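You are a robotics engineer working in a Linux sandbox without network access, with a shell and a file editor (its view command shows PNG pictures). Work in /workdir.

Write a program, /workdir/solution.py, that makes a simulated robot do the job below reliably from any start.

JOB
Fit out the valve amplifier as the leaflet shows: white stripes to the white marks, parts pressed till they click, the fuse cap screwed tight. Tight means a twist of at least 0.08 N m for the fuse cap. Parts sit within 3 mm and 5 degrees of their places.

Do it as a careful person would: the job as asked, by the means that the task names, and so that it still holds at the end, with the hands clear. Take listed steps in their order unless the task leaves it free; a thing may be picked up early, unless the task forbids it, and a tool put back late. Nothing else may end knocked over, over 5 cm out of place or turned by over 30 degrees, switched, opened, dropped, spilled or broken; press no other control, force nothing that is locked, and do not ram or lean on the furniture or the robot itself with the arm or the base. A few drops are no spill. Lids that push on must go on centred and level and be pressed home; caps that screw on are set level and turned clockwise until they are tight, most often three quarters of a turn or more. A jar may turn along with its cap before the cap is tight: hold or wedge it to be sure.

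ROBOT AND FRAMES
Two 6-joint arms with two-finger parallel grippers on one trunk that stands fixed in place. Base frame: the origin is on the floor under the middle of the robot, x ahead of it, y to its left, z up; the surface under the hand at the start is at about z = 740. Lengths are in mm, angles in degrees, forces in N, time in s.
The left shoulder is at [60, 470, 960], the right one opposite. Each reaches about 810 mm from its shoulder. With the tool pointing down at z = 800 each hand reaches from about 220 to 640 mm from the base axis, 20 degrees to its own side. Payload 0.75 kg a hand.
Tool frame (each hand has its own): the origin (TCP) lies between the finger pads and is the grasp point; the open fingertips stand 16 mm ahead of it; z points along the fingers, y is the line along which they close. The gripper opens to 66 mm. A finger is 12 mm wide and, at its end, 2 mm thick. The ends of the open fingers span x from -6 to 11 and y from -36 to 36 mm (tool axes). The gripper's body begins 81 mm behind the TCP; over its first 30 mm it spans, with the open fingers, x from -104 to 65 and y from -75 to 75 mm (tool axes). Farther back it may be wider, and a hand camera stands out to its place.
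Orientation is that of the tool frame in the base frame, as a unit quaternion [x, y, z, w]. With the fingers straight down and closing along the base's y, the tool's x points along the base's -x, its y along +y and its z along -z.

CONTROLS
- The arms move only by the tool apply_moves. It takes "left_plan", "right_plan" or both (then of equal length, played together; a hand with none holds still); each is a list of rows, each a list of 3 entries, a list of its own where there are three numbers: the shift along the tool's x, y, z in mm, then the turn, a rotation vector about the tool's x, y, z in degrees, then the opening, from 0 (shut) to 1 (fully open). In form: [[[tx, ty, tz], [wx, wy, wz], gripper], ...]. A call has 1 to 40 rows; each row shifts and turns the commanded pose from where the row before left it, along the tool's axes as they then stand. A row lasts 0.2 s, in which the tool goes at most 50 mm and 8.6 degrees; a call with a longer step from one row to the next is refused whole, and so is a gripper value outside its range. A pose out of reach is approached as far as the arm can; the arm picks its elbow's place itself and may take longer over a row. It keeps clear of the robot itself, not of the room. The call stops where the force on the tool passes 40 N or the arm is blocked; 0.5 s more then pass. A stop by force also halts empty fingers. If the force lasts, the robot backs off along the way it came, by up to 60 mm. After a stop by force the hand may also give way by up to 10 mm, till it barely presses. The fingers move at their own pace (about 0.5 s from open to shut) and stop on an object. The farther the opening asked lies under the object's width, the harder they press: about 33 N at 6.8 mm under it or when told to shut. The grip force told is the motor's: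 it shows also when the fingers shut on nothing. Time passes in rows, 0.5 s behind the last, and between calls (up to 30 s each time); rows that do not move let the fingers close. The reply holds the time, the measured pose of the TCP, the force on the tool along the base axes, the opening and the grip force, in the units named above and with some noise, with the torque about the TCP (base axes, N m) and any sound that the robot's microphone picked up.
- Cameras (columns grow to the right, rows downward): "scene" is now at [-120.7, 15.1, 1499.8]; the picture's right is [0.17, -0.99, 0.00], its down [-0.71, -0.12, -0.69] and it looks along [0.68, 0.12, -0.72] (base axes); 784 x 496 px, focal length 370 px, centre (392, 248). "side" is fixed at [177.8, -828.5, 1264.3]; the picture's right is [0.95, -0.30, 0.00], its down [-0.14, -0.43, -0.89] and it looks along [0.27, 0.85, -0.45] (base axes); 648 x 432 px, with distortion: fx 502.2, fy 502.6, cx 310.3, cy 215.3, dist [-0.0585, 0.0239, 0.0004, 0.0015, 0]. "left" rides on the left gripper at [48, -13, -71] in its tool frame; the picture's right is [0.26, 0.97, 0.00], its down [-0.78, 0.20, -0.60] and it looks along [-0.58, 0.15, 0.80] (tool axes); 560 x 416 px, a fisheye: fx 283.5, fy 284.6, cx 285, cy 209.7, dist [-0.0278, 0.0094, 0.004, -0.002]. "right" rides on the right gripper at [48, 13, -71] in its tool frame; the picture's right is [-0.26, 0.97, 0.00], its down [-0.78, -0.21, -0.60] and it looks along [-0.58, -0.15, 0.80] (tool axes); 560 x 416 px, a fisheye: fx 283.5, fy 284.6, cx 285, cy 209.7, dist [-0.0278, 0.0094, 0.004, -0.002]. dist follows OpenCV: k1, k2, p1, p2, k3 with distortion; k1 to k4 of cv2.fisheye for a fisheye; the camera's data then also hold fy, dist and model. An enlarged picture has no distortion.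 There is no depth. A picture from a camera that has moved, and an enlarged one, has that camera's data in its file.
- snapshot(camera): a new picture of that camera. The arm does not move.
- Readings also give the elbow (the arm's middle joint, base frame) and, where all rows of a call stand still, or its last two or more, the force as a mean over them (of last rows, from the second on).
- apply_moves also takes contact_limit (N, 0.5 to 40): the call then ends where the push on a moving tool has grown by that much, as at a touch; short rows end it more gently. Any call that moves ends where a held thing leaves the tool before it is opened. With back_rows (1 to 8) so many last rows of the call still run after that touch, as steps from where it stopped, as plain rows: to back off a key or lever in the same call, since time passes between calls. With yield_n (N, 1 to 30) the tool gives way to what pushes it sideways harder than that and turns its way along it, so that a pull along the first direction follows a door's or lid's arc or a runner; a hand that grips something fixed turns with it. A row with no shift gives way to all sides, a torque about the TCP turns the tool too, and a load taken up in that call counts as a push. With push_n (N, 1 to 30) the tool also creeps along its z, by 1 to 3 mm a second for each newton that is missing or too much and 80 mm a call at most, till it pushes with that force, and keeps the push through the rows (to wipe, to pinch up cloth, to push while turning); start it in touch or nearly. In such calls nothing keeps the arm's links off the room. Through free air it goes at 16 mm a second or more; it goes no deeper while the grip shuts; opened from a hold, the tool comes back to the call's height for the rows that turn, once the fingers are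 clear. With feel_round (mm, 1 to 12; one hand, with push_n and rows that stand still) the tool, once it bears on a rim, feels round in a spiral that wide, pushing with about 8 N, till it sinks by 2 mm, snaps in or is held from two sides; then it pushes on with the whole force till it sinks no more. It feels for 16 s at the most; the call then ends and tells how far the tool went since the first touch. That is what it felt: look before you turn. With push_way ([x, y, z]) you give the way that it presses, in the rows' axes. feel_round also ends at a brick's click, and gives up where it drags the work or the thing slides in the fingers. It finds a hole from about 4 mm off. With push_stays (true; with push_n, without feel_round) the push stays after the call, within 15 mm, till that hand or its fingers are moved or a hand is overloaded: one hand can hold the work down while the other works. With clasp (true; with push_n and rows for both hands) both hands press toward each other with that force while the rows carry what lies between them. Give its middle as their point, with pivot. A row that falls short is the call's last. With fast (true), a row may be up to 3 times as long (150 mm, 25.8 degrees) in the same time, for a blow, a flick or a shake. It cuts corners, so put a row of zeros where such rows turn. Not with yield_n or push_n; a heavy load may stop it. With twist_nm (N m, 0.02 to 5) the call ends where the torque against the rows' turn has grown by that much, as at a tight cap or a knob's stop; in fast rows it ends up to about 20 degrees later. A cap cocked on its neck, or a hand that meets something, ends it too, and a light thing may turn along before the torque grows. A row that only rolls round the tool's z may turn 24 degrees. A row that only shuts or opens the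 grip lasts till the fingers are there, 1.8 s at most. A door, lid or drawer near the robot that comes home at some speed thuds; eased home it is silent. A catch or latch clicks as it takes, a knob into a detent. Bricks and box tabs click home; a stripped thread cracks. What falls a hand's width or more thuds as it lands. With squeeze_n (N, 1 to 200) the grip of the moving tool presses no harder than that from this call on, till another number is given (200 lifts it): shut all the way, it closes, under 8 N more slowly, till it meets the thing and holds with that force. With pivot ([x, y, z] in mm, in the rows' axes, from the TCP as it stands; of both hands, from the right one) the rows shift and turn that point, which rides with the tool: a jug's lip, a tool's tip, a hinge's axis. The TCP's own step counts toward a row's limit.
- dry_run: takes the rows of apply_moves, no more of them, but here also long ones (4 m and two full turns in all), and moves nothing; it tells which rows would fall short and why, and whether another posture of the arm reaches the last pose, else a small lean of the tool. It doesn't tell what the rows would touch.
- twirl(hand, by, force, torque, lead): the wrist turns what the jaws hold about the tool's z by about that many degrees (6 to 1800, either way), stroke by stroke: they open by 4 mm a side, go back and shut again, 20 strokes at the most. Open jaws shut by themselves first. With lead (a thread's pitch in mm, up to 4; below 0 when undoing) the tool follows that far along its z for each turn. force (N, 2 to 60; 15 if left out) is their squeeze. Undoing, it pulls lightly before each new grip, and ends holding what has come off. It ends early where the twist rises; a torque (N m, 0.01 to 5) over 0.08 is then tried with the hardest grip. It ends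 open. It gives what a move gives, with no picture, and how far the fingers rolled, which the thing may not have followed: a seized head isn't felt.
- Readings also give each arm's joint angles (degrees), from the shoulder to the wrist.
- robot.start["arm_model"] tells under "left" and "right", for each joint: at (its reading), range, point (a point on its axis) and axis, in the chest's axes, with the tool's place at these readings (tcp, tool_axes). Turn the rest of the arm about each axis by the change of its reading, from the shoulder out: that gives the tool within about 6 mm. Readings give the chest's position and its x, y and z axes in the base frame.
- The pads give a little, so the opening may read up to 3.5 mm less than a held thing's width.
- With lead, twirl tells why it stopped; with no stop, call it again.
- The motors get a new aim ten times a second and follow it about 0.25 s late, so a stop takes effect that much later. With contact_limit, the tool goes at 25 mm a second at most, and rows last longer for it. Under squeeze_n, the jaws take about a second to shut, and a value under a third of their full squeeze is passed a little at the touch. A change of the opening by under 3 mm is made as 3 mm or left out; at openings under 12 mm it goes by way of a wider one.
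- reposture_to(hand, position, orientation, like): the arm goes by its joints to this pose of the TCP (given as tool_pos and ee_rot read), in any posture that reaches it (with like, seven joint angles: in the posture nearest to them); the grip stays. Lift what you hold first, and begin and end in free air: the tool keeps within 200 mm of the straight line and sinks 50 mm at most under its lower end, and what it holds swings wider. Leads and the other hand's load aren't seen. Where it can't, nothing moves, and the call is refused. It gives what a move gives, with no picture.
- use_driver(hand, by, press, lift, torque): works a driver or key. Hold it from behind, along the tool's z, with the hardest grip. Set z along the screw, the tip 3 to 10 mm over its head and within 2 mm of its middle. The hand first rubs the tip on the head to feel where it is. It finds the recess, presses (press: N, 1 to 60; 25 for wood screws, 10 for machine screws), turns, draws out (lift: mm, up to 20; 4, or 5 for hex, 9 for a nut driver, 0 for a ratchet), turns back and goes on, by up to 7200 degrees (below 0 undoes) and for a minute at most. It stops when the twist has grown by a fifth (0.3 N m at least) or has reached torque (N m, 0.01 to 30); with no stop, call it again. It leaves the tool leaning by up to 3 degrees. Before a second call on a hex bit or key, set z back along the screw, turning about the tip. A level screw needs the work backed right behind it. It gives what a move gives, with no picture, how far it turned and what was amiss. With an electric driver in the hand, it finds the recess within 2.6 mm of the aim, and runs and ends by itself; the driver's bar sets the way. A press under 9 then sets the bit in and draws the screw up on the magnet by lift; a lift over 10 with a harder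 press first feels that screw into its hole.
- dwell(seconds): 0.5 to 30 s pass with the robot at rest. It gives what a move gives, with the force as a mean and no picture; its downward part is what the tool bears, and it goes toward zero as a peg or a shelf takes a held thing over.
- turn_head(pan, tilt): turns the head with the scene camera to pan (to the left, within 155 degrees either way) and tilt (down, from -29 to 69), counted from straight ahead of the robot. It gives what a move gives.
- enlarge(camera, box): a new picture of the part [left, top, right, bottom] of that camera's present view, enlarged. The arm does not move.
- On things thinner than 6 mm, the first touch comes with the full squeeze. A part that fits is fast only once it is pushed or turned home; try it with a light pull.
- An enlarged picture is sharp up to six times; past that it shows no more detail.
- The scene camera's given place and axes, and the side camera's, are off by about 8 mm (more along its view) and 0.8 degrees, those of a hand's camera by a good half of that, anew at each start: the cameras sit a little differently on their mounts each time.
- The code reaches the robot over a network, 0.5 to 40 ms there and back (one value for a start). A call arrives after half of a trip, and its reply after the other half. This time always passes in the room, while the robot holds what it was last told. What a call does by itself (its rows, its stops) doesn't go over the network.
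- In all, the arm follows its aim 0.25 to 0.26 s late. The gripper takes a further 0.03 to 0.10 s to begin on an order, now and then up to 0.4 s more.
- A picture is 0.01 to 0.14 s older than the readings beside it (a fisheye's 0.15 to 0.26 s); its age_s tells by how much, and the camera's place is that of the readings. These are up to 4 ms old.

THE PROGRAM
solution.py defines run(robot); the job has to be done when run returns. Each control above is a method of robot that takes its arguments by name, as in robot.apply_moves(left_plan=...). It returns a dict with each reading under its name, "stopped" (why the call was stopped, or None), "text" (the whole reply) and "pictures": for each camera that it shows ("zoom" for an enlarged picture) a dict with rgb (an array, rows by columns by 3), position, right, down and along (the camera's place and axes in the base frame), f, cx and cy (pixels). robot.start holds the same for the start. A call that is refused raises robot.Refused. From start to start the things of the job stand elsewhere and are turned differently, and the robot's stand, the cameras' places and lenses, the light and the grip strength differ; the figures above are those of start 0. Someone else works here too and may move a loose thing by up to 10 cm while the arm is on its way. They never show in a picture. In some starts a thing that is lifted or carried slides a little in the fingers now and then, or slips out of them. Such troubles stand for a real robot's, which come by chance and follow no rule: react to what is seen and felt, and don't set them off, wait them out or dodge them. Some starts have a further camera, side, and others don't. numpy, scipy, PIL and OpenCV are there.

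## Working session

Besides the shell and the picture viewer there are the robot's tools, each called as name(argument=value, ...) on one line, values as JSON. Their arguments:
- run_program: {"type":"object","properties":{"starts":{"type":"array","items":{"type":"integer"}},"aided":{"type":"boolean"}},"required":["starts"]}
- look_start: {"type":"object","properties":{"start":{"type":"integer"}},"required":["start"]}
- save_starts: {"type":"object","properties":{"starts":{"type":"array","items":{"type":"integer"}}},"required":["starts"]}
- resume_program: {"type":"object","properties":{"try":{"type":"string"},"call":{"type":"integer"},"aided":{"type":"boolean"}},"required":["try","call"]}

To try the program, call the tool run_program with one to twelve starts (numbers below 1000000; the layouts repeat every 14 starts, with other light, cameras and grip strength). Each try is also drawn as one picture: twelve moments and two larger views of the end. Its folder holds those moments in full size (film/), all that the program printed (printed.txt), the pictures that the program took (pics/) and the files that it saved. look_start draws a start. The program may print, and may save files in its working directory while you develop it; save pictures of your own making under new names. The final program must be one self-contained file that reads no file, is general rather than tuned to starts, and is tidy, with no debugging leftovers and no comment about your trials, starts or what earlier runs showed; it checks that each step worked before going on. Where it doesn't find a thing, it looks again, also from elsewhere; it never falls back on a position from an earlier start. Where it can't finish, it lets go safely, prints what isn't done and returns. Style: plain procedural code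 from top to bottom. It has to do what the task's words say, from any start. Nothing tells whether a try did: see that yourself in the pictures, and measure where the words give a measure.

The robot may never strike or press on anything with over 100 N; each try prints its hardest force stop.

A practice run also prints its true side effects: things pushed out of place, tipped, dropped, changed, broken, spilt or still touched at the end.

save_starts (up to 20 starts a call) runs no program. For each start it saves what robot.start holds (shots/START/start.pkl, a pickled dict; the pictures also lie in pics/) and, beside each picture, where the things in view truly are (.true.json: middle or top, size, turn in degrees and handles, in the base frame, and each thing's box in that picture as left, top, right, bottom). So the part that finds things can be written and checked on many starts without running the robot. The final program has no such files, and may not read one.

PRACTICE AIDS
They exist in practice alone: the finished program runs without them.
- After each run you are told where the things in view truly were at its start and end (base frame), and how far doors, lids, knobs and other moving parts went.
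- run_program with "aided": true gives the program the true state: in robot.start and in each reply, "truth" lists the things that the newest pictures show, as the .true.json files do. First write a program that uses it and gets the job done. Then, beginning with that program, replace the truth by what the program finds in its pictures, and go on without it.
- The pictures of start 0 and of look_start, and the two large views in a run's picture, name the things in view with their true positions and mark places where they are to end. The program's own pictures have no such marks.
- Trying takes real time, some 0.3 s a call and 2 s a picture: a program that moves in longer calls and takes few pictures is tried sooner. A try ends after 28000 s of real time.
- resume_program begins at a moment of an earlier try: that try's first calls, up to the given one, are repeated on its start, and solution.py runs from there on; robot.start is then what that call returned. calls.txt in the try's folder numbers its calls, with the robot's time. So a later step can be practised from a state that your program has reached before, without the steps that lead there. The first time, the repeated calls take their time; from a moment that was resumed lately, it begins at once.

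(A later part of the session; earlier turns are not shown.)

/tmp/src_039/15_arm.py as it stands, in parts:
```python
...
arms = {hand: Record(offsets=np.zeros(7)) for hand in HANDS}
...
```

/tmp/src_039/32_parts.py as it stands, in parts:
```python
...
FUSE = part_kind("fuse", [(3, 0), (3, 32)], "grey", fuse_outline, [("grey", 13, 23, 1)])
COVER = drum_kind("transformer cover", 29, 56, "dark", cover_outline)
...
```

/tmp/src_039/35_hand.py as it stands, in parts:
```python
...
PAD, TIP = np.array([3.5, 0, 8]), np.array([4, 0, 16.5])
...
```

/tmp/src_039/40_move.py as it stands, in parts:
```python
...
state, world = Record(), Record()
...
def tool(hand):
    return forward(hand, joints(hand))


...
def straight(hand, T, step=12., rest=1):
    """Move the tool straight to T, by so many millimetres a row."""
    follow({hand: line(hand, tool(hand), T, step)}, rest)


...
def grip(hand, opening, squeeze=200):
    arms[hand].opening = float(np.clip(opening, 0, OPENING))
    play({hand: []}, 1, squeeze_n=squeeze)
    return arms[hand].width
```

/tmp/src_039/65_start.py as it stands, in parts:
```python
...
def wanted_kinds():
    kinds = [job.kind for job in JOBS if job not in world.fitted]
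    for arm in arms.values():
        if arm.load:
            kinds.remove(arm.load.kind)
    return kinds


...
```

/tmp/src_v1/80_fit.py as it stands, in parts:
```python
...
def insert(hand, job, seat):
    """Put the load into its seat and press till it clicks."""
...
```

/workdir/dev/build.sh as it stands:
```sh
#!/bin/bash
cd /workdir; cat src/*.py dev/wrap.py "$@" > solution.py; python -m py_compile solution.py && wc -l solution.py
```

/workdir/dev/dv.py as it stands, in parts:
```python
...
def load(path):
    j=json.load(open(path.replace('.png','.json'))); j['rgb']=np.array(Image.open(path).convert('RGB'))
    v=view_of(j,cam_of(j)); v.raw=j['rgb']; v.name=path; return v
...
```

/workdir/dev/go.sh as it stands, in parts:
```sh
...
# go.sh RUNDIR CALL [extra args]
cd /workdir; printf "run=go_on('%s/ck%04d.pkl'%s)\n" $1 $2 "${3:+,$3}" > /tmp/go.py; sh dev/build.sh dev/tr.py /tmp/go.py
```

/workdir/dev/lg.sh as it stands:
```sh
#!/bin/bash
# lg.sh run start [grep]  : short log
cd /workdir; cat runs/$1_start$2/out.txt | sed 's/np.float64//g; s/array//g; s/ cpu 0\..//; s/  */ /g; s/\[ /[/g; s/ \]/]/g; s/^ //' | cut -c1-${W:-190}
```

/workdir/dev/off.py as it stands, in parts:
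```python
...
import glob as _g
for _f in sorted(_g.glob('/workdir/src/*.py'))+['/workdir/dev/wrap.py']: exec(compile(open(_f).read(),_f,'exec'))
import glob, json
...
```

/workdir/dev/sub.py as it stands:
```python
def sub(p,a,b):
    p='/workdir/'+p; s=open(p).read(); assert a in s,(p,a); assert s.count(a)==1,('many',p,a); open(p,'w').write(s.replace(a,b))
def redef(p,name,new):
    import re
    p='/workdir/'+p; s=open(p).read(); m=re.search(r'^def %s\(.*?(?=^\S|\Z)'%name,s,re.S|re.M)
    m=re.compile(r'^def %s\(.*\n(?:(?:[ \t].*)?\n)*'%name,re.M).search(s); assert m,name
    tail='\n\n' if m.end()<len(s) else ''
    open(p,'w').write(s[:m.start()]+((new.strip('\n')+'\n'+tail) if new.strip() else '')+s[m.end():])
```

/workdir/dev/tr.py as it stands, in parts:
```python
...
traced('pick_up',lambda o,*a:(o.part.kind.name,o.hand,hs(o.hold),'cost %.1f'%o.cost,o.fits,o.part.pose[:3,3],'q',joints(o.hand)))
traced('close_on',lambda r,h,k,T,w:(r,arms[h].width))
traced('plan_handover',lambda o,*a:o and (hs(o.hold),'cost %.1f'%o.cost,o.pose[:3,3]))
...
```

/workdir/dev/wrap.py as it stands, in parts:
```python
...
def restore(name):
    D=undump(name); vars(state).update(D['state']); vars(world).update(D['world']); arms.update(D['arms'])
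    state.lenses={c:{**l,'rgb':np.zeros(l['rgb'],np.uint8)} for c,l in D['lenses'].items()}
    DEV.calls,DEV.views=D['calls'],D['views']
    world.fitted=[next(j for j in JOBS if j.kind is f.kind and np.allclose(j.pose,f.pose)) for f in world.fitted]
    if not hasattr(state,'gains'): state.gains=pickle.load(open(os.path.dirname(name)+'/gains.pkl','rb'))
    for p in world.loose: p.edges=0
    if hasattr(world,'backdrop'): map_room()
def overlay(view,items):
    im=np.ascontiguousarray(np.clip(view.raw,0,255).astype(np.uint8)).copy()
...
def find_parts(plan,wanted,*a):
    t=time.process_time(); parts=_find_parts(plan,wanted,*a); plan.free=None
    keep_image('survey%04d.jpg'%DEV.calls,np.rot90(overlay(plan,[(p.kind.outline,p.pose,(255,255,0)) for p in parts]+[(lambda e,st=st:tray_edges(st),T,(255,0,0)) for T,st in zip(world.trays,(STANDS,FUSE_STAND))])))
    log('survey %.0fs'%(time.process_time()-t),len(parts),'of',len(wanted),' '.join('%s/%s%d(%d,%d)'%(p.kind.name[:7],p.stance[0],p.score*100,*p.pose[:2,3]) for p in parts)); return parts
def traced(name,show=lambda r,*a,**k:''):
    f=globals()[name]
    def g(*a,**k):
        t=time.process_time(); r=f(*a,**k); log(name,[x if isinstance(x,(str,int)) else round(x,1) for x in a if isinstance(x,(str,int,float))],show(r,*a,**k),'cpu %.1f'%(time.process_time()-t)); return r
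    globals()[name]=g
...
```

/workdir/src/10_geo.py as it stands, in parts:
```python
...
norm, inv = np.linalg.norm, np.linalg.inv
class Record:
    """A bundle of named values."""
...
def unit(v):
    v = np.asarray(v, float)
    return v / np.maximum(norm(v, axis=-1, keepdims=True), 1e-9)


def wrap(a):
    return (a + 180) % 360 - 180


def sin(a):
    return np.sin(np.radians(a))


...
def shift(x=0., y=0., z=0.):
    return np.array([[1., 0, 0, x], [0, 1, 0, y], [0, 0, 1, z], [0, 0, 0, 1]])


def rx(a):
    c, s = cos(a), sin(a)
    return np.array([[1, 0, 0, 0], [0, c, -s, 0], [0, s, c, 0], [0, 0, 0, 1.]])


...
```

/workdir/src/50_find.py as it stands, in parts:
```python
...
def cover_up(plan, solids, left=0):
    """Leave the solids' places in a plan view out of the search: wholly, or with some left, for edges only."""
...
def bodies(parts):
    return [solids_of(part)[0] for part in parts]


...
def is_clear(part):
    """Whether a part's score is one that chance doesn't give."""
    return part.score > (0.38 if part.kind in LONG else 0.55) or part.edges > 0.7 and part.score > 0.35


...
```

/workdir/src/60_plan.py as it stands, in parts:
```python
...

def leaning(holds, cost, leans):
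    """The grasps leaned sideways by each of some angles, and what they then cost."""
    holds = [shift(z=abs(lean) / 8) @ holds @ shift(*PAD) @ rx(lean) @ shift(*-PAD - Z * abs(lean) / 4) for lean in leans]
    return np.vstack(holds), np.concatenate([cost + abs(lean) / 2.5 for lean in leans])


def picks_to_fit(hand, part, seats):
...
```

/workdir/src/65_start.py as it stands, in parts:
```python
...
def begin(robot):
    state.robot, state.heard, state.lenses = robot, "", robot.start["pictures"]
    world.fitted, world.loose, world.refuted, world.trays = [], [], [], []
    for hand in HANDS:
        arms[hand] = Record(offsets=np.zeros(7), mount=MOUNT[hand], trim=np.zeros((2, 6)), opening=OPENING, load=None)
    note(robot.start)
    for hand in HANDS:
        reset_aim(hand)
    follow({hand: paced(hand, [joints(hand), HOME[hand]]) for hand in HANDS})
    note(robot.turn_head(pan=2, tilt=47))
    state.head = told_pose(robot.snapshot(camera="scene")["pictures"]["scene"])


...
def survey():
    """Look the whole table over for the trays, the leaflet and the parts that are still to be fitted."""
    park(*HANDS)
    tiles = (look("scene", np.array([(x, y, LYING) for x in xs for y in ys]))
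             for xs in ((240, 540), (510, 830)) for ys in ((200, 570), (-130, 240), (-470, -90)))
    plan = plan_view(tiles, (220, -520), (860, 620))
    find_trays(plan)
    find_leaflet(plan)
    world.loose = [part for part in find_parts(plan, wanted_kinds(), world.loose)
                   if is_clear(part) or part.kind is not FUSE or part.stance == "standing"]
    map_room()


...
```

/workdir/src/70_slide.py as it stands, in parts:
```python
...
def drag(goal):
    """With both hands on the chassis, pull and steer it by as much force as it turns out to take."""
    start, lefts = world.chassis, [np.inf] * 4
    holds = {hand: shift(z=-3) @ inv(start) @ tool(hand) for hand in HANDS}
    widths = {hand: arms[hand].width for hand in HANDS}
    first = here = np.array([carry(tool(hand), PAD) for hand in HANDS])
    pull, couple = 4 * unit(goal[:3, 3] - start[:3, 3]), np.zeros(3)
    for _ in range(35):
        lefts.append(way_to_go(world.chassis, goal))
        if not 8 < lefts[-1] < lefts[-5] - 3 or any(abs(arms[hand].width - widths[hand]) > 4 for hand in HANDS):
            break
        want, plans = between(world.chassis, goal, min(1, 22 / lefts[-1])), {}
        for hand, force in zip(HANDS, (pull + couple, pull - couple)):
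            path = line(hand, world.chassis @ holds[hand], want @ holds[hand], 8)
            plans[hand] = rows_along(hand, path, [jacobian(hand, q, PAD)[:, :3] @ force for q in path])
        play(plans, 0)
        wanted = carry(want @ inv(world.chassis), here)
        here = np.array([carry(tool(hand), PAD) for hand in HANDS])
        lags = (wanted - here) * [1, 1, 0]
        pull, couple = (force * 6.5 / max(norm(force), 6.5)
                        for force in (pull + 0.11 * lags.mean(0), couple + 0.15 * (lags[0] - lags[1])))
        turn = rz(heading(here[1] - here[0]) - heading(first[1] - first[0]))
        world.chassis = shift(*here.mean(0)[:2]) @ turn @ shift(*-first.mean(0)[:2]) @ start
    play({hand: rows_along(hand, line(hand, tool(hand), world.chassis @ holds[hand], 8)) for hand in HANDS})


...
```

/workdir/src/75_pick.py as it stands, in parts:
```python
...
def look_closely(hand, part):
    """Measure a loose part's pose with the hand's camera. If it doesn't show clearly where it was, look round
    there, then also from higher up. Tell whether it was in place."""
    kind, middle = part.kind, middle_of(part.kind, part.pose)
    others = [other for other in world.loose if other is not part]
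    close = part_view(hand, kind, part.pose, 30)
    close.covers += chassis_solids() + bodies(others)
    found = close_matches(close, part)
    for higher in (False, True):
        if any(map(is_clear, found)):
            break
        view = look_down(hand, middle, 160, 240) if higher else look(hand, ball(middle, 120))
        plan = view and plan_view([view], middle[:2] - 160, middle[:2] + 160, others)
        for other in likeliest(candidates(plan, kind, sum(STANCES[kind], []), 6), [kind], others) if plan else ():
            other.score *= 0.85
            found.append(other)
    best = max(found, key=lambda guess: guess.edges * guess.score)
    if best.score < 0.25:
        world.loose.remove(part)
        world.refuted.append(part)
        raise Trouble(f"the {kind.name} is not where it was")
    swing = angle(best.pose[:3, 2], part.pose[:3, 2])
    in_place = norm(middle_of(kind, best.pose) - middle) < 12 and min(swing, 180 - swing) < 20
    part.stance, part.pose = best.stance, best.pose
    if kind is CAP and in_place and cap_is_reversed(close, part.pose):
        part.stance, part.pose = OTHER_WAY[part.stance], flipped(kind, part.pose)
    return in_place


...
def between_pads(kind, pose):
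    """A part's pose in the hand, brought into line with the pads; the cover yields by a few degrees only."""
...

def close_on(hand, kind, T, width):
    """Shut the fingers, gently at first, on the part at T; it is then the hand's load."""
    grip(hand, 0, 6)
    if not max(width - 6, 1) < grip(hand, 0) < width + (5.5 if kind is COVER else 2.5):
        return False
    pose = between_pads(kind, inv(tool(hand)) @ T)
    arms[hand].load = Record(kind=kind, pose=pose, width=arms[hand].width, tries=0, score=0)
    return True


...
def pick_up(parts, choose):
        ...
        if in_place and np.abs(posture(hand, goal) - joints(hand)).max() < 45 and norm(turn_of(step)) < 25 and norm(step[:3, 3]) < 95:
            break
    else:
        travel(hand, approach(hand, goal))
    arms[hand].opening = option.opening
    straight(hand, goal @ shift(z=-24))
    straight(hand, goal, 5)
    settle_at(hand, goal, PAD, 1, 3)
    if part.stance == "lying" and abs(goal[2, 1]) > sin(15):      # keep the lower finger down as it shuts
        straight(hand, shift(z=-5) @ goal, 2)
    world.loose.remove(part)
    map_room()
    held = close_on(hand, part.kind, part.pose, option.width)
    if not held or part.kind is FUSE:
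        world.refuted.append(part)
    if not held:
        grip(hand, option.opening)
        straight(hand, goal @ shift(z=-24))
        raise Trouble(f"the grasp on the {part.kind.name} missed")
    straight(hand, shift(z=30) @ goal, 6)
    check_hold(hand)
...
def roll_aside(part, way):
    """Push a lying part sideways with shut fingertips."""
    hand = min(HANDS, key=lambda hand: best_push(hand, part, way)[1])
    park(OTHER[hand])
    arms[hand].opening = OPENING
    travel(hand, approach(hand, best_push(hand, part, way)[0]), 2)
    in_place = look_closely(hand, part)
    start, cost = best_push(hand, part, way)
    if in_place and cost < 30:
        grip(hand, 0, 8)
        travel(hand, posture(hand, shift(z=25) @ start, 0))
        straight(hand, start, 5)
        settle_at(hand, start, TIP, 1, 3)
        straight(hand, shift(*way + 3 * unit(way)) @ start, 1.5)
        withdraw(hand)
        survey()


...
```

```bash
cd /workdir; cat > /tmp/ed.py <<'E'
import sys; sys.path.insert(0,'/workdir/dev')
from sub import *
redef('src/75_pick.py','close_on','''def close_on(hand, kind, T, width, lift=0):
    """Shut the fingers on the part at T, gently till it is lifted by so much; it is then the hand's load."""
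    grip(hand, 0, 6)
    pose = between_pads(kind, inv(tool(hand)) @ T)
    if lift:
        straight(hand, shift(z=lift) @ tool(hand), 3)
    if not max(width - 6, 1) < grip(hand, 0) < width + (5.5 if kind is COVER else 2.5):
        return False
    arms[hand].load = Record(kind=kind, pose=pose, width=arms[hand].width, tries=0, score=0)
    return True
''')
sub('src/75_pick.py','''    if part.stance == "lying" and abs(goal[2, 1]) > sin(15):      # keep the lower finger down as it shuts
        straight(hand, shift(z=-5) @ goal, 2)
''','''    scooped = part.stance == "lying" and abs(goal[2, 1]) > sin(15)
    if scooped:     # the lower finger has to stay down as it shuts
        straight(hand, shift(z=-5) @ goal, 2)
''')
sub('src/75_pick.py','held = close_on(hand, part.kind, part.pose, option.width)','held = close_on(hand, part.kind, part.pose, option.width, 10 * scooped)')
sub('src/75_pick.py','''    part.stance, part.pose = best.stance, best.pose
''','''    part.stance, part.pose, world.measured = best.stance, best.pose, [part] * bool(is_clear(best))
''')
sub('src/75_pick.py','''        straight(hand, shift(*way + 3 * unit(way)) @ start, 1.5)
''','''        world.measured = []
        straight(hand, shift(*way + 3 * unit(way)) @ start, 1.5)
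''')
sub('src/65_start.py','world.fitted, world.loose, world.refuted, world.trays = [], [], [], []','world.fitted, world.loose, world.measured, world.refuted, world.trays = [], [], [], [], []')
sub('src/65_start.py','''    """Look the whole table over for the trays, the leaflet and the parts that are still to be fitted."""''',
'''    """Look the whole table over for the trays, the leaflet and the parts that are still to be fitted.
    The part that a hand's camera has just measured keeps that pose."""''')
sub('src/65_start.py','''    world.loose = [part for part in find_parts(plan, wanted_kinds(), world.loose)
                   if is_clear(part) or part.kind is not FUSE or part.stance == "standing"]
''','''    known, wanted = [part for part in world.loose if part in world.measured], wanted_kinds()
    for part in known:
        wanted.remove(part.kind)
    cover_up(plan, bodies(known))
    found = find_parts(plan, wanted, [part for part in world.loose if part not in known])
    world.loose = known + [part for part in found if is_clear(part) or part.kind is not FUSE or part.stance == "standing"]
''')
sub('src/70_slide.py','''        pull, couple = (force * 6.5 / max(norm(force), 6.5)
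                        for force in (pull + 0.11 * lags.mean(0), couple + 0.15 * (lags[0] - lags[1])))
''','''        pull, couple = pull + 0.11 * lags.mean(0), couple + 0.15 * (lags[0] - lags[1])
        couple *= 6 / max(norm(couple), 6)
        while max(norm(pull + couple), norm(pull - couple)) > 7:
            pull *= 0.97
''')
redef('src/60_plan.py','leaning','''def leaning(holds, cost, leans):
    """The grasps leaned sideways by each of some angles, with the room left to the upper finger, and their costs."""
    holds = [shift(z=abs(lean) / 8) @ holds @ shift(*PAD) @ rx(lean) @ shift(*-PAD - (0, lean / 7, abs(lean) / 4))
             for lean in leans]
    return np.vstack(holds), np.concatenate([cost + abs(lean) / 2.5 for lean in leans])
''')
sub('dev/wrap.py',"    for p in world.loose: p.edges=0\n","    for p in world.loose: p.edges=0\n    world.measured=getattr(world,'measured',[])\n")
sub('dev/tr.py',"traced('close_on',lambda r,h,k,T,w:","traced('close_on',lambda r,h,k,T,w,*a:")
E
python /tmp/ed.py; sh dev/build.sh dev/tr.py dev/far.py
```

```text
2902 solution.py
```

run_program(starts=[215,237,217,214,225,229,243,251,245,265], aided=true)

```text
start 215: the program ran to its end; ended at 490 s after 275 calls; force stops 2, the hardest at 40 N; side effects: none; picture: runs/043_start215/film.png
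truly, at the start (base frame, mm): amplifier chassis middle [535.0, 50.0, 789.0], turned -153.0 degrees; fuse middle [555.0, -180.0, 764.0], turned -90.0 degrees; transformer cover middle [555.0, -335.0, 776.0], turned -90.0 degrees; large valve middle [589.0, 402.0, 767.0], turned 37.0 degrees; large valve middle [700.0, 305.0, 767.0], turned -163.0 degrees; brown-based valve middle [646.0, 433.0, 762.0], turned -98.0 degrees; small valve middle [543.0, 295.0, 758.0], turned -110.0 degrees; small valve middle [770.0, 436.0, 750.0], turned 142.0 degrees; valve screen middle [336.0, 280.0, 758.0], turned 42.0 degrees; valve screen middle [454.0, 387.0, 766.0], turned -65.0 degrees; capacitor middle [605.0, -231.0, 763.0], turned -144.0 degrees; capacitor middle [665.0, -381.0, 763.0], turned 155.0 degrees; grey knob middle [377.0, -173.0, 749.0], turned 120.0 degrees; black knob middle [480.0, -291.0, 757.0], turned -37.0 degrees; grey knob middle [483.0, -358.0, 757.0], turned -125.0 degrees; fuse cap middle [612.0, -166.0, 760.0], turned -44.0 degrees
truly, at the end (base frame, mm): amplifier chassis middle [405.0, 24.0, 789.0], turned -176.0 degrees; fuse middle [555.0, -180.0, 764.0], turned -90.0 degrees; transformer cover middle [513.0, -21.0, 816.0], turned 3.0 degrees; large valve middle [589.0, 402.0, 767.0], turned 39.0 degrees; large valve middle [427.0, 194.0, 759.0], turned -34.0 degrees; brown-based valve middle [646.0, 433.0, 762.0], turned -98.0 degrees; small valve middle [543.0, 295.0, 758.0], turned -110.0 degrees; small valve middle [496.0, 473.0, 758.0], turned 118.0 degrees; valve screen middle [336.0, 280.0, 758.0], turned 42.0 degrees; valve screen middle [454.0, 387.0, 766.0], turned -65.0 degrees; capacitor middle [602.0, -231.0, 763.0], turned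 170.0 degrees; capacitor middle [665.0, -378.0, 763.0], turned 94.0 degrees; grey knob middle [377.0, -173.0, 749.0], turned 120.0 degrees; black knob middle [480.0, -291.0, 757.0], turned -37.0 degrees; grey knob middle [483.0, -358.0, 757.0], turned -125.0 degrees; fuse cap middle [612.0, -166.0, 760.0], turned -44.0 degrees
Trouble: a move was stopped (stopped in row 1 (left hand): the force on the tool passed its limit at 40 N (the readings are from after the stop); the commanded pose is now the measured one).
Trouble: a move was stopped (stopped in row 1 (left hand): the force on the tool passed its limit at 40 N (the readings are from after the stop); the commanded pose is now the measured one).

start 237: the program ran to its end; ended at 385 s after 209 calls; force stops 0; side effects: none; picture: runs/043_start237/film.png
truly, at the start (base frame, mm): amplifier chassis middle [541.0, 63.0, 789.0], turned 169.0 degrees; fuse middle [567.0, -198.0, 764.0], turned -92.0 degrees; transformer cover middle [559.0, -380.0, 776.0], turned -87.0 degrees; large valve middle [535.0, 383.0, 767.0], turned -5.0 degrees; large valve middle [579.0, 512.0, 768.0], turned 64.0 degrees; brown-based valve middle [588.0, 392.0, 762.0], turned -145.0 degrees; small valve middle [686.0, 171.0, 750.0], turned -89.0 degrees; small valve middle [731.0, 294.0, 750.0], turned -178.0 degrees; valve screen middle [460.0, 408.0, 766.0], turned -40.0 degrees; valve screen middle [349.0, 424.0, 758.0], turned -51.0 degrees; capacitor middle [611.0, -176.0, 763.0], turned -46.0 degrees; capacitor middle [598.0, -251.0, 763.0], turned -107.0 degrees; grey knob middle [367.0, -223.0, 749.0], turned -87.0 degrees; black knob middle [459.0, -329.0, 757.0], turned 129.0 degrees;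 grey knob middle [348.0, -330.0, 749.0], turned 166.0 degrees; fuse cap middle [544.0, -266.0, 760.0], turned 131.0 degrees
truly, at the end (base frame, mm): amplifier chassis middle [396.0, 30.0, 789.0], turned -179.0 degrees; fuse middle [567.0, -198.0, 764.0], turned -92.0 degrees; transformer cover middle [501.0, -21.0, 816.0], turned 0.0 degrees; large valve middle [535.0, 383.0, 767.0], turned -5.0 degrees; large valve middle [579.0, 512.0, 768.0], turned 64.0 degrees; brown-based valve middle [588.0, 392.0, 762.0], turned -145.0 degrees; small valve middle [686.0, 171.0, 750.0], turned -89.0 degrees; small valve middle [731.0, 294.0, 750.0], turned -178.0 degrees; valve screen middle [460.0, 408.0, 766.0], turned -40.0 degrees; valve screen middle [349.0, 424.0, 758.0], turned -51.0 degrees; capacitor middle [610.0, -173.0, 763.0], turned 111.0 degrees; capacitor middle [596.0, -250.0, 763.0], turned 150.0 degrees; grey knob middle [367.0, -223.0, 749.0], turned -87.0 degrees; black knob middle [459.0, -329.0, 757.0], turned 129.0 degrees; grey knob middle [348.0, -330.0, 749.0], turned 166.0 degrees; fuse cap middle [544.0, -266.0, 760.0], turned 131.0 degrees
Trouble: there is no grasp on the small valve.
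Trouble: there is no grasp on the small valve.
Trouble: there is no grasp on the small valve.
Trouble: there is no grasp on the small valve.
Trouble: there is no grasp on the small valve.
Trouble: there is no grasp on the small valve.
Trouble: there is no grasp on the small valve.
Trouble: there is no grasp on the small valve.

start 217: the program ran to its end; ended at 276 s after 156 calls; force stops 0; side effects: none; picture: runs/043_start217/film.png
truly, at the start (base frame, mm): amplifier chassis middle [547.0, 84.0, 789.0], turned 178.0 degrees; fuse middle [531.0, -199.0, 764.0], turned -81.0 degrees; transformer cover middle [641.0, -214.0, 776.0], turned -150.0 degrees; large valve middle [520.0, 263.0, 771.0], turned 140.0 degrees; large valve middle [613.0, 469.0, 767.0], turned 141.0 degrees; brown-based valve middle [713.0, 437.0, 766.0], turned -84.0 degrees; small valve middle [669.0, 331.0, 758.0], turned -144.0 degrees; small valve middle [568.0, 340.0, 758.0], turned 83.0 degrees; valve screen middle [485.0, 374.0, 766.0], turned -17.0 degrees; valve screen middle [319.0, 233.0, 758.0], turned -95.0 degrees; capacitor middle [687.0, -307.0, 763.0], turned 123.0 degrees; capacitor middle [642.0, -367.0, 763.0], turned 98.0 degrees; grey knob middle [392.0, -83.0, 749.0], turned 66.0 degrees; black knob middle [469.0, -307.0, 757.0], turned 124.0 degrees; grey knob middle [462.0, -411.0, 757.0], turned -35.0 degrees; fuse cap middle [549.0, -356.0, 760.0], turned -154.0 degrees
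truly, at the end (base frame, mm): amplifier chassis middle [395.0, 31.0, 789.0], turned -178.0 degrees; fuse middle [531.0, -199.0, 764.0], turned -81.0 degrees; transformer cover middle [501.0, -18.0, 816.0], turned 2.0 degrees; large valve middle [520.0, 263.0, 771.0], turned 140.0 degrees; large valve middle [613.0, 469.0, 767.0], turned 141.0 degrees; brown-based valve middle [469.0, 458.0, 763.0], turned -64.0 degrees; small valve middle [669.0, 331.0, 758.0], turned -144.0 degrees; small valve middle [568.0, 340.0, 758.0], turned 83.0 degrees; valve screen middle [485.0, 374.0, 766.0], turned -17.0 degrees; valve screen middle [319.0, 233.0, 758.0], turned -95.0 degrees; capacitor middle [684.0, -307.0, 763.0], turned 179.0 degrees; capacitor middle [639.0, -366.0, 763.0], turned 158.0 degrees; grey knob middle [395.0, -121.0, 749.0], turned -89.0 degrees; black knob middle [469.0, -307.0, 757.0], turned 124.0 degrees; grey knob middle [462.0, -411.0, 757.0], turned -35.0 degrees; fuse cap middle [549.0, -356.0, 760.0], turned -154.0 degrees

start 214: the program ran to its end; ended at 310 s after 178 calls; force stops 0; side effects: none; picture: runs/043_start214/film.png
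truly, at the start (base frame, mm): amplifier chassis middle [576.0, 23.0, 789.0], turned 175.0 degrees; fuse middle [555.0, -180.0, 764.0], turned -90.0 degrees; transformer cover middle [553.0, -358.0, 776.0], turned -111.0 degrees; large valve middle [528.0, 251.0, 768.0], turned -61.0 degrees; large valve middle [709.0, 436.0, 767.0], turned -4.0 degrees; brown-based valve middle [579.0, 148.0, 755.0], turned -113.0 degrees; small valve middle [602.0, 383.0, 758.0], turned 31.0 degrees; small valve middle [584.0, 459.0, 758.0], turned 29.0 degrees; valve screen middle [453.0, 452.0, 766.0], turned 2.0 degrees; valve screen middle [467.0, 320.0, 786.0], turned -89.0 degrees; capacitor middle [656.0, -195.0, 763.0], turned -131.0 degrees; capacitor middle [700.0, -320.0, 763.0], turned -179.0 degrees; grey knob middle [428.0, -182.0, 757.0], turned 54.0 degrees; black knob middle [469.0, -292.0, 757.0], turned 149.0 degrees; grey knob middle [314.0, -237.0, 749.0], turned 107.0 degrees; fuse cap middle [627.0, -335.0, 760.0], turned 68.0 degrees
truly, at the end (base frame, mm): amplifier chassis middle [410.0, 23.0, 789.0], turned 178.0 degrees; transformer cover middle [514.0, -31.0, 816.0], turned -2.0 degrees; large valve middle [528.0, 251.0, 768.0], turned -61.0 degrees; large valve middle [408.0, 203.0, 759.0], turned 86.0 degrees; brown-based valve middle [579.0, 148.0, 755.0], turned -113.0 degrees; small valve middle [602.0, 383.0, 758.0], turned 31.0 degrees; small valve middle [584.0, 459.0, 758.0], turned 29.0 degrees; valve screen middle [453.0, 452.0, 766.0], turned 2.0 degrees; valve screen middle [467.0, 320.0, 786.0], turned -89.0 degrees; capacitor middle [654.0, -197.0, 763.0], turned -132.0 degrees; capacitor middle [697.0, -320.0, 763.0], turned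 179.0 degrees; grey knob middle [428.0, -182.0, 757.0], turned 54.0 degrees; black knob middle [469.0, -292.0, 757.0], turned 149.0 degrees; grey knob middle [314.0, -237.0, 749.0], turned 107.0 degrees; fuse cap middle [627.0, -335.0, 760.0], turned 68.0 degrees; purple plug middle [452.0, 564.0, 747.0], turned -90.0 degrees

start 225: the program ran to its end; ended at 322 s after 180 calls; force stops 0; side effects: none; picture: runs/043_start225/film.png
truly, at the start (base frame, mm): amplifier chassis middle [602.0, 58.0, 789.0], turned -95.0 degrees; fuse middle [558.0, -207.0, 764.0], turned -91.0 degrees; transformer cover middle [554.0, -362.0, 776.0], turned -91.0 degrees; large valve middle [628.0, 436.0, 767.0], turned -137.0 degrees; large valve middle [532.0, 294.0, 767.0], turned -9.0 degrees; brown-based valve middle [787.0, 455.0, 755.0], turned 177.0 degrees; small valve middle [759.0, 403.0, 750.0], turned -116.0 degrees; small valve middle [557.0, 374.0, 758.0], turned -11.0 degrees; valve screen middle [446.0, 413.0, 766.0], turned 100.0 degrees; valve screen middle [331.0, 275.0, 758.0], turned 68.0 degrees; capacitor middle [602.0, -184.0, 763.0], turned -39.0 degrees; capacitor middle [676.0, -284.0, 763.0], turned -106.0 degrees; grey knob middle [426.0, -109.0, 749.0], turned -131.0 degrees; black knob middle [508.0, -283.0, 757.0], turned 77.0 degrees; grey knob middle [471.0, -338.0, 757.0], turned 39.0 degrees; fuse cap middle [645.0, -382.0, 760.0], turned -104.0 degrees
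truly, at the end (base frame, mm): amplifier chassis middle [345.0, 26.0, 789.0], turned -89.0 degrees; fuse middle [558.0, -207.0, 764.0], turned -91.0 degrees; transformer cover middle [395.0, 131.0, 816.0], turned 91.0 degrees; large valve middle [628.0, 436.0, 767.0], turned -137.0 degrees; large valve middle [532.0, 294.0, 767.0], turned -9.0 degrees; brown-based valve middle [373.0, 443.0, 755.0], turned -177.0 degrees; small valve middle [465.0, 333.0, 758.0], turned -179.0 degrees; small valve middle [557.0, 374.0, 758.0], turned -11.0 degrees; valve screen middle [446.0, 413.0, 766.0], turned 100.0 degrees; valve screen middle [331.0, 275.0, 758.0], turned 68.0 degrees; capacitor middle [601.0, -187.0, 763.0], turned -93.0 degrees; capacitor middle [673.0, -285.0, 763.0], turned -162.0 degrees; grey knob middle [371.0, -162.0, 749.0], turned 120.0 degrees; black knob middle [508.0, -283.0, 757.0], turned 77.0 degrees; grey knob middle [471.0, -338.0, 757.0], turned 39.0 degrees; fuse cap middle [645.0, -382.0, 760.0], turned -104.0 degrees

start 229: the program ran to its end; ended at 383 s after 238 calls; force stops 0; side effects: none; picture: runs/043_start229/film.png
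truly, at the start (base frame, mm): amplifier chassis middle [535.0, 50.0, 789.0], turned -153.0 degrees; fuse middle [555.0, -180.0, 764.0], turned -90.0 degrees; transformer cover middle [555.0, -335.0, 776.0], turned -90.0 degrees; large valve middle [589.0, 402.0, 767.0], turned 37.0 degrees; large valve middle [700.0, 305.0, 767.0], turned -163.0 degrees; brown-based valve middle [646.0, 433.0, 762.0], turned -98.0 degrees; small valve middle [543.0, 295.0, 758.0], turned -110.0 degrees; small valve middle [770.0, 436.0, 750.0], turned 142.0 degrees; valve screen middle [336.0, 280.0, 758.0], turned 42.0 degrees; valve screen middle [454.0, 387.0, 766.0], turned -65.0 degrees; capacitor middle [605.0, -231.0, 763.0], turned -144.0 degrees; capacitor middle [665.0, -381.0, 763.0], turned 155.0 degrees; grey knob middle [377.0, -173.0, 749.0], turned 120.0 degrees; black knob middle [480.0, -291.0, 757.0], turned -37.0 degrees; grey knob middle [483.0, -358.0, 757.0], turned -125.0 degrees; fuse cap middle [612.0, -166.0, 760.0], turned -44.0 degrees
truly, at the end (base frame, mm): amplifier chassis middle [416.0, 25.0, 789.0], turned -168.0 degrees; fuse middle [555.0, -180.0, 764.0], turned -90.0 degrees; transformer cover middle [530.0, -6.0, 816.0], turned 12.0 degrees; large valve middle [589.0, 402.0, 767.0], turned 39.0 degrees; large valve middle [427.0, 193.0, 759.0], turned -39.0 degrees; brown-based valve middle [646.0, 433.0, 762.0], turned -98.0 degrees; small valve middle [543.0, 295.0, 758.0], turned -109.0 degrees; small valve middle [498.0, 347.0, 758.0], turned 119.0 degrees; valve screen middle [336.0, 280.0, 758.0], turned 42.0 degrees; valve screen middle [454.0, 387.0, 766.0], turned -65.0 degrees; capacitor middle [602.0, -231.0, 763.0], turned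 170.0 degrees; capacitor middle [665.0, -378.0, 763.0], turned 94.0 degrees; grey knob middle [377.0, -173.0, 749.0], turned 120.0 degrees; black knob middle [480.0, -291.0, 757.0], turned -37.0 degrees; grey knob middle [483.0, -358.0, 757.0], turned -125.0 degrees; fuse cap middle [612.0, -166.0, 760.0], turned -44.0 degrees

start 243: the program ran to its end; ended at 366 s after 218 calls; force stops 0; side effects: none; picture: runs/043_start243/film.png
truly, at the start (base frame, mm): amplifier chassis middle [535.0, 50.0, 789.0], turned -153.0 degrees; fuse middle [555.0, -180.0, 764.0], turned -90.0 degrees; transformer cover middle [555.0, -335.0, 776.0], turned -90.0 degrees; large valve middle [589.0, 402.0, 767.0], turned 37.0 degrees; large valve middle [700.0, 305.0, 767.0], turned -163.0 degrees; brown-based valve middle [646.0, 433.0, 762.0], turned -98.0 degrees; small valve middle [542.0, 295.0, 758.0], turned -110.0 degrees; small valve middle [769.0, 436.0, 750.0], turned 142.0 degrees; valve screen middle [336.0, 280.0, 758.0], turned 42.0 degrees; valve screen middle [454.0, 387.0, 766.0], turned -65.0 degrees; capacitor middle [605.0, -231.0, 763.0], turned -144.0 degrees; capacitor middle [665.0, -381.0, 763.0], turned 155.0 degrees; grey knob middle [377.0, -173.0, 749.0], turned 120.0 degrees; black knob middle [480.0, -291.0, 757.0], turned -37.0 degrees; grey knob middle [483.0, -358.0, 757.0], turned -125.0 degrees; fuse cap middle [612.0, -166.0, 760.0], turned -44.0 degrees
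truly, at the end (base frame, mm): amplifier chassis middle [415.0, 24.0, 789.0], turned -169.0 degrees; fuse middle [555.0, -180.0, 764.0], turned -90.0 degrees; transformer cover middle [528.0, -7.0, 816.0], turned 12.0 degrees; large valve middle [589.0, 402.0, 767.0], turned 39.0 degrees; large valve middle [427.0, 189.0, 759.0], turned -56.0 degrees; brown-based valve middle [645.0, 435.0, 763.0], turned -99.0 degrees; small valve middle [542.0, 295.0, 758.0], turned -109.0 degrees; small valve middle [495.0, 349.0, 758.0], turned 119.0 degrees; valve screen middle [336.0, 280.0, 758.0], turned 42.0 degrees; valve screen middle [454.0, 387.0, 766.0], turned -65.0 degrees; capacitor middle [602.0, -230.0, 763.0], turned 170.0 degrees; capacitor middle [665.0, -384.0, 763.0], turned -86.0 degrees; grey knob middle [377.0, -173.0, 749.0], turned 120.0 degrees; black knob middle [480.0, -291.0, 757.0], turned -37.0 degrees; grey knob middle [483.0, -358.0, 757.0], turned -125.0 degrees; fuse cap middle [612.0, -166.0, 760.0], turned -44.0 degrees

start 251: the program ran to its end; ended at 410 s after 256 calls; force stops 0; side effects: none; picture: runs/043_start251/film.png
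truly, at the start (base frame, mm): amplifier chassis middle [541.0, 63.0, 789.0], turned 169.0 degrees; fuse middle [567.0, -198.0, 764.0], turned -92.0 degrees; transformer cover middle [559.0, -380.0, 776.0], turned -87.0 degrees; large valve middle [535.0, 383.0, 767.0], turned -5.0 degrees; large valve middle [579.0, 512.0, 768.0], turned 64.0 degrees; brown-based valve middle [588.0, 392.0, 762.0], turned -145.0 degrees; small valve middle [686.0, 171.0, 750.0], turned -89.0 degrees; small valve middle [731.0, 294.0, 750.0], turned -178.0 degrees; valve screen middle [460.0, 408.0, 766.0], turned -40.0 degrees; valve screen middle [349.0, 424.0, 758.0], turned -51.0 degrees; capacitor middle [611.0, -176.0, 763.0], turned -46.0 degrees; capacitor middle [598.0, -251.0, 763.0], turned -107.0 degrees; grey knob middle [367.0, -223.0, 749.0], turned -87.0 degrees; black knob middle [459.0, -329.0, 757.0], turned 129.0 degrees; grey knob middle [348.0, -330.0, 749.0], turned 166.0 degrees; fuse cap middle [544.0, -266.0, 760.0], turned 131.0 degrees
truly, at the end (base frame, mm): amplifier chassis middle [396.0, 32.0, 789.0], turned -179.0 degrees; fuse middle [567.0, -198.0, 764.0], turned -92.0 degrees; transformer cover middle [501.0, -19.0, 816.0], turned 1.0 degrees; large valve middle [535.0, 383.0, 767.0], turned -7.0 degrees; large valve middle [580.0, 512.0, 768.0], turned 65.0 degrees; brown-based valve middle [590.0, 392.0, 763.0], turned -144.0 degrees; small valve middle [481.0, 182.0, 750.0], turned 118.0 degrees; small valve middle [495.0, 317.0, 758.0], turned -153.0 degrees; valve screen middle [461.0, 408.0, 766.0], turned -40.0 degrees; valve screen middle [349.0, 424.0, 758.0], turned -51.0 degrees; capacitor middle [610.0, -173.0, 763.0], turned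 111.0 degrees; capacitor middle [596.0, -250.0, 763.0], turned 150.0 degrees; grey knob middle [367.0, -223.0, 749.0], turned -87.0 degrees; black knob middle [459.0, -329.0, 757.0], turned 129.0 degrees; grey knob middle [348.0, -330.0, 749.0], turned 166.0 degrees; fuse cap middle [544.0, -266.0, 760.0], turned 131.0 degrees

start 245: the program ran to its end; ended at 298 s after 176 calls; force stops 0; side effects: none; picture: runs/043_start245/film.png
truly, at the start (base frame, mm): amplifier chassis middle [547.0, 84.0, 789.0], turned 178.0 degrees; fuse middle [531.0, -199.0, 764.0], turned -81.0 degrees; transformer cover middle [641.0, -214.0, 776.0], turned -150.0 degrees; large valve middle [520.0, 263.0, 771.0], turned 140.0 degrees; large valve middle [613.0, 469.0, 767.0], turned 141.0 degrees; brown-based valve middle [713.0, 437.0, 766.0], turned -84.0 degrees; small valve middle [669.0, 331.0, 758.0], turned -144.0 degrees; small valve middle [568.0, 340.0, 758.0], turned 83.0 degrees; valve screen middle [485.0, 374.0, 766.0], turned -17.0 degrees; valve screen middle [319.0, 233.0, 758.0], turned -95.0 degrees; capacitor middle [687.0, -307.0, 763.0], turned 123.0 degrees; capacitor middle [642.0, -367.0, 763.0], turned 98.0 degrees; grey knob middle [392.0, -83.0, 749.0], turned 66.0 degrees; black knob middle [469.0, -307.0, 757.0], turned 124.0 degrees; grey knob middle [462.0, -411.0, 757.0], turned -35.0 degrees; fuse cap middle [549.0, -356.0, 760.0], turned -154.0 degrees
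truly, at the end (base frame, mm): amplifier chassis middle [401.0, 28.0, 789.0], turned 180.0 degrees; fuse middle [531.0, -199.0, 764.0], turned -81.0 degrees; transformer cover middle [505.0, -24.0, 816.0], turned -1.0 degrees; large valve middle [520.0, 263.0, 771.0], turned 140.0 degrees; large valve middle [613.0, 469.0, 767.0], turned 141.0 degrees; brown-based valve middle [466.0, 464.0, 763.0], turned -97.0 degrees; small valve middle [669.0, 331.0, 758.0], turned -144.0 degrees; small valve middle [568.0, 340.0, 758.0], turned 83.0 degrees; valve screen middle [485.0, 374.0, 766.0], turned -17.0 degrees; valve screen middle [319.0, 233.0, 758.0], turned -95.0 degrees; capacitor middle [689.0, -307.0, 763.0], turned -1.0 degrees; capacitor middle [639.0, -366.0, 763.0], turned 158.0 degrees; grey knob middle [393.0, -118.0, 749.0], turned 121.0 degrees; black knob middle [469.0, -307.0, 757.0], turned 124.0 degrees; grey knob middle [462.0, -411.0, 757.0], turned -35.0 degrees; fuse cap middle [549.0, -356.0, 760.0], turned -154.0 degrees

start 265: the program ran to its end; ended at 344 s after 182 calls; force stops 0; side effects: none; picture: runs/043_start265/film.png
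truly, at the start (base frame, mm): amplifier chassis middle [541.0, 63.0, 789.0], turned 169.0 degrees; fuse middle [567.0, -198.0, 764.0], turned -92.0 degrees; transformer cover middle [559.0, -380.0, 776.0], turned -87.0 degrees; large valve middle [535.0, 383.0, 767.0], turned -5.0 degrees; large valve middle [579.0, 512.0, 768.0], turned 64.0 degrees; brown-based valve middle [588.0, 392.0, 762.0], turned -145.0 degrees; small valve middle [686.0, 171.0, 750.0], turned -89.0 degrees; small valve middle [731.0, 294.0, 750.0], turned -178.0 degrees; valve screen middle [460.0, 408.0, 766.0], turned -40.0 degrees; valve screen middle [349.0, 424.0, 758.0], turned -51.0 degrees; capacitor middle [611.0, -176.0, 763.0], turned -46.0 degrees; capacitor middle [598.0, -251.0, 763.0], turned -107.0 degrees; grey knob middle [367.0, -223.0, 749.0], turned -87.0 degrees; black knob middle [459.0, -329.0, 757.0], turned 129.0 degrees; grey knob middle [348.0, -330.0, 749.0], turned 166.0 degrees; fuse cap middle [544.0, -266.0, 760.0], turned 131.0 degrees
truly, at the end (base frame, mm): amplifier chassis middle [399.0, 26.0, 789.0], turned 179.0 degrees; fuse middle [567.0, -198.0, 764.0], turned -92.0 degrees; transformer cover middle [502.0, -28.0, 816.0], turned -2.0 degrees; large valve middle [535.0, 383.0, 767.0], turned -5.0 degrees; large valve middle [579.0, 512.0, 768.0], turned 64.0 degrees; brown-based valve middle [588.0, 392.0, 762.0], turned -145.0 degrees; small valve middle [686.0, 171.0, 750.0], turned -89.0 degrees; small valve middle [731.0, 294.0, 750.0], turned -178.0 degrees; valve screen middle [460.0, 408.0, 766.0], turned -40.0 degrees; valve screen middle [349.0, 424.0, 758.0], turned -51.0 degrees; capacitor middle [612.0, -178.0, 763.0], turned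 -69.0 degrees; capacitor middle [596.0, -250.0, 763.0], turned 150.0 degrees; grey knob middle [367.0, -223.0, 749.0], turned -87.0 degrees; black knob middle [459.0, -329.0, 757.0], turned 129.0 degrees; grey knob middle [348.0, -330.0, 749.0], turned 166.0 degrees; fuse cap middle [544.0, -266.0, 760.0], turned 131.0 degrees
Trouble: there is no grasp on the small valve.
Trouble: there is no grasp on the small valve.
Trouble: there is no grasp on the small valve.
Trouble: there is no grasp on the small valve.
Trouble: there is no grasp on the small valve.
Trouble: there is no grasp on the small valve.
Trouble: there is no grasp on the small valve.
Trouble: there is no grasp on the small valve.
```

```bash
cd /workdir; for s in 237 265 251 215; do echo == $s; W=200 sh dev/lg.sh 043 $s | sed -n '/taken/,$p' | grep "FAR\|SLOPE\|close_on\|TROUBLE\|pick_up \|roll_aside\|look_closely\|FAILED\|CHECKPOINT far" | head -24; done
```

```text
== 237
224.9 #138 CHECKPOINT far
224.9 #139 FAR small valve [745.9 312.9 748.2] [([686.0, 171.0, 750.0], -89, 91), ([731.0, 294.0, 750.0], -178, 91)]
234.2 #143 look_closely v52 small valve lying 25/15l 24/5l moved [-9. -23. 0.] 102
243.6 #145 look_closely v53 small valve lying 67/65l 47/27l moved [-5. 1. -3.] 2
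243.6 #145 TROUBLE there is no grasp on the small valve in ['run', 'run', 'limited', 'fetch', 'pick_up']
249.9 #155 CHECKPOINT far
249.9 #156 FAR small valve [732.1 290.8 745.7] [([686.0, 171.0, 750.0], -89, 91), ([731.0, 294.0, 750.0], -178, 91)]
249.9 #156 TROUBLE there is no grasp on the small valve in ['run', 'run', 'limited', 'fetch', 'pick_up']
272.4 #165 CHECKPOINT far
272.4 #166 FAR small valve [732.1 290.8 745.7] [([686.0, 171.0, 750.0], -89, 91), ([731.0, 294.0, 750.0], -178, 91)]
272.4 #166 TROUBLE there is no grasp on the small valve in ['run', 'run', 'limited', 'fetch', 'pick_up']
296.1 #175 CHECKPOINT far
296.1 #176 FAR small valve [732.1 290.8 745.7] [([686.0, 171.0, 750.0], -89, 91), ([731.0, 294.0, 750.0], -178, 91)]
296.1 #176 TROUBLE there is no grasp on the small valve in ['run', 'run', 'limited', 'fetch', 'pick_up']
296.1 #176 FAILED
296.1 #176 CHECKPOINT far
296.1 #177 FAR small valve [732.1 290.8 745.7] [([686.0, 171.0, 750.0], -89, 91), ([731.0, 294.0, 750.0], -178, 91)]
296.1 #177 TROUBLE there is no grasp on the small valve in ['run', 'run', 'limited', 'fetch', 'pick_up']
322.4 #186 CHECKPOINT far
322.4 #187 FAR small valve [732.1 290.8 745.7] [([686.0, 171.0, 750.0], -89, 91), ([731.0, 294.0, 750.0], -178, 91)]
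322.4 #187 TROUBLE there is no grasp on the small valve in ['run', 'run', 'limited', 'fetch', 'pick_up']
343.5 #196 CHECKPOINT far
343.5 #197 FAR small valve [732.1 290.8 745.7] [([686.0, 171.0, 750.0], -89, 91), ([731.0, 294.0, 750.0], -178, 91)]
343.5 #197 TROUBLE there is no grasp on the small valve in ['run', 'run', 'limited', 'fetch', 'pick_up']
== 265
211.1 #117 look_closely v45 small valve lying 59/53l 54/32l moved [6. -5. -7.] 4
211.1 #117 roll_aside [] [12. -0.1 0.] cpu 1.1
211.1 #117 CHECKPOINT far
211.1 #118 FAR small valve [735.8 284.8 741.9] [([686.0, 171.0, 750.0], -89, 91), ([731.0, 294.0, 750.0], -178, 91)]
211.1 #118 TROUBLE there is no grasp on the small valve in ['run', 'run', 'limited', 'fetch', 'pick_up']
217.2 #128 CHECKPOINT far
217.2 #129 FAR small valve [735.8 284.8 741.9] [([686.0, 171.0, 750.0], -89, 91), ([731.0, 294.0, 750.0], -178, 91)]
217.2 #129 TROUBLE there is no grasp on the small valve in ['run', 'run', 'limited', 'fetch', 'pick_up']
239.1 #138 CHECKPOINT far
239.1 #139 FAR small valve [735.8 284.8 741.9] [([686.0, 171.0, 750.0], -89, 91), ([731.0, 294.0, 750.0], -178, 91)]
239.1 #139 TROUBLE there is no grasp on the small valve in ['run', 'run', 'limited', 'fetch', 'pick_up']
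260.6 #148 CHECKPOINT far
260.6 #149 FAR small valve [735.8 284.8 741.9] [([686.0, 171.0, 750.0], -89, 91), ([731.0, 294.0, 750.0], -178, 91)]
260.6 #149 TROUBLE there is no grasp on the small valve in ['run', 'run', 'limited', 'fetch', 'pick_up']
260.6 #149 FAILED
260.6 #149 CHECKPOINT far
260.6 #150 FAR small valve [735.8 284.8 741.9] [([686.0, 171.0, 750.0], -89, 91), ([731.0, 294.0, 750.0], -178, 91)]
260.6 #150 TROUBLE there is no grasp on the small valve in ['run', 'run', 'limited', 'fetch', 'pick_up']
284.6 #159 CHECKPOINT far
284.6 #160 FAR small valve [735.8 284.8 741.9] [([686.0, 171.0, 750.0], -89, 91), ([731.0, 294.0, 750.0], -178, 91)]
284.6 #160 TROUBLE there is no grasp on the small valve in ['run', 'run', 'limited', 'fetch', 'pick_up']
305.0 #169 CHECKPOINT far
305.0 #170 FAR small valve [735.8 284.8 741.9] [([686.0, 171.0, 750.0], -89, 91), ([731.0, 294.0, 750.0], -178, 91)]
305.0 #170 TROUBLE there is no grasp on the small valve in ['run', 'run', 'limited', 'fetch', 'pick_up']
== 251
296.2 #202 look_closely v66 small valve lying 73/63l 57/29l moved [2. 0. -0.] 1
317.8 #214 roll_aside [] [12. -0.1 0.] cpu 18.0
317.8 #214 CHECKPOINT far
317.8 #215 FAR small valve [744.6 288.4 748.9] [([686.0, 171.0, 750.0], -89, 91), ([743.0, 292.0, 750.0], -175, 91)]
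339.0 #217 look_closely v73 small valve lying 58/49l 57/28l moved [-2. -1. 1.] 1
351.8 #226 close_on ['left', (20.4)] (True, 20.1)
353.5 #227 pick_up [] ('small valve', 'left', 'z17 t100 turn-57', 'cost 17.7', False, ([741.5, 315.5, 750.3]), 'q', ([13.8, 65.3, 39.8, 0.3, 41.3, 102.8])) cpu 1.1
353.5 #227 SLOPE 32.99 cost 17.71
364.8 #233 CHECKPOINT far
364.8 #234 FAR small valve [681.9 171.2 749.6] [([686.0, 171.0, 750.0], -89, 91), ([495.0, 317.0, 758.0], -153, 91)]
368.8 #236 look_closely v75 small valve lying 55/49l 48/37l moved [1. -0. 0.] 1
375.6 #240 close_on ['left', (20.4)] (True, 19.7)
377.3 #241 pick_up [] ('small valve', 'left', 'z20 t40 turn-90', 'cost 11.3', False, ([710.7, 172. , 750.]), 'q', ([32.8, 62.3, 53.6, -55.2, 32.4, 74.8])) cpu 1.1
377.3 #241 SLOPE 0.00 cost 11.34
== 215
350.6 #197 look_closely v65 small valve lying 64/62l 44/32l moved [1. -1. -0.] 3
371.8 #212 roll_aside [] [-18.1 15.7 -0.] cpu 17.9
371.8 #212 CHECKPOINT far
371.8 #213 FAR small valve [745.9 450.3 748.9] [([543.0, 295.0, 758.0], -110, 90), ([750.0, 451.0, 750.0], -38, 91)]
393.6 #215 look_closely v72 small valve lying 75/75l 46/23l moved [-1. -2. -1.] 4
404.6 #223 TROUBLE a move was stopped (stopped in row 1 (left hand): the force on the tool passed its limit at 40 N (the readings are from after the stop); the commanded pose is now the measured one) 
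411.9 #234 CHECKPOINT far
411.9 #235 FAR small valve [745.9 450.2 748.9] [([543.0, 295.0, 758.0], -110, 90), ([750.0, 451.0, 750.0], -37, 91)]
435.4 #237 look_closely v80 small valve lying 76/71l 44/20l moved [-0. -2. -1.] 4
448.2 #246 close_on ['left', (20.4)] (True, 19.6)
449.8 #247 pick_up [] ('small valve', 'left', 'z19 t-80 turn117', 'cost 18.5', False, ([763.7, 469.5, 748.4]), 'q', ([-1. , 65.7, 37.7, 11.1, 49.7, -134.8])) cpu 1.6
449.8 #247 SLOPE 26.99 cost 18.53
458.3 #253 CHECKPOINT far
458.3 #254 FAR large valve [696.1 313.7 768.1] [([589.0, 402.0, 767.0], 37, 85), ([700.0, 305.0, 767.0], -163, 84)]
461.9 #256 look_closely v82 large valve lying 62/61l 31/23l moved [1. -1. -2.] 4
473.9 #265 close_on ['left', (29.5)] (True, 29.4)
475.7 #266 pick_up [] ('large valve', 'left', 'z30 t80 turn-113', 'cost 3.1', False, ([702.1, 262.9, 762.3]), 'q', ([16.8, 59.5, 45.4, -4.2, 51.1, -68.7])) cpu 1.1
475.7 #266 SLOPE 23.93 cost 3.15
```

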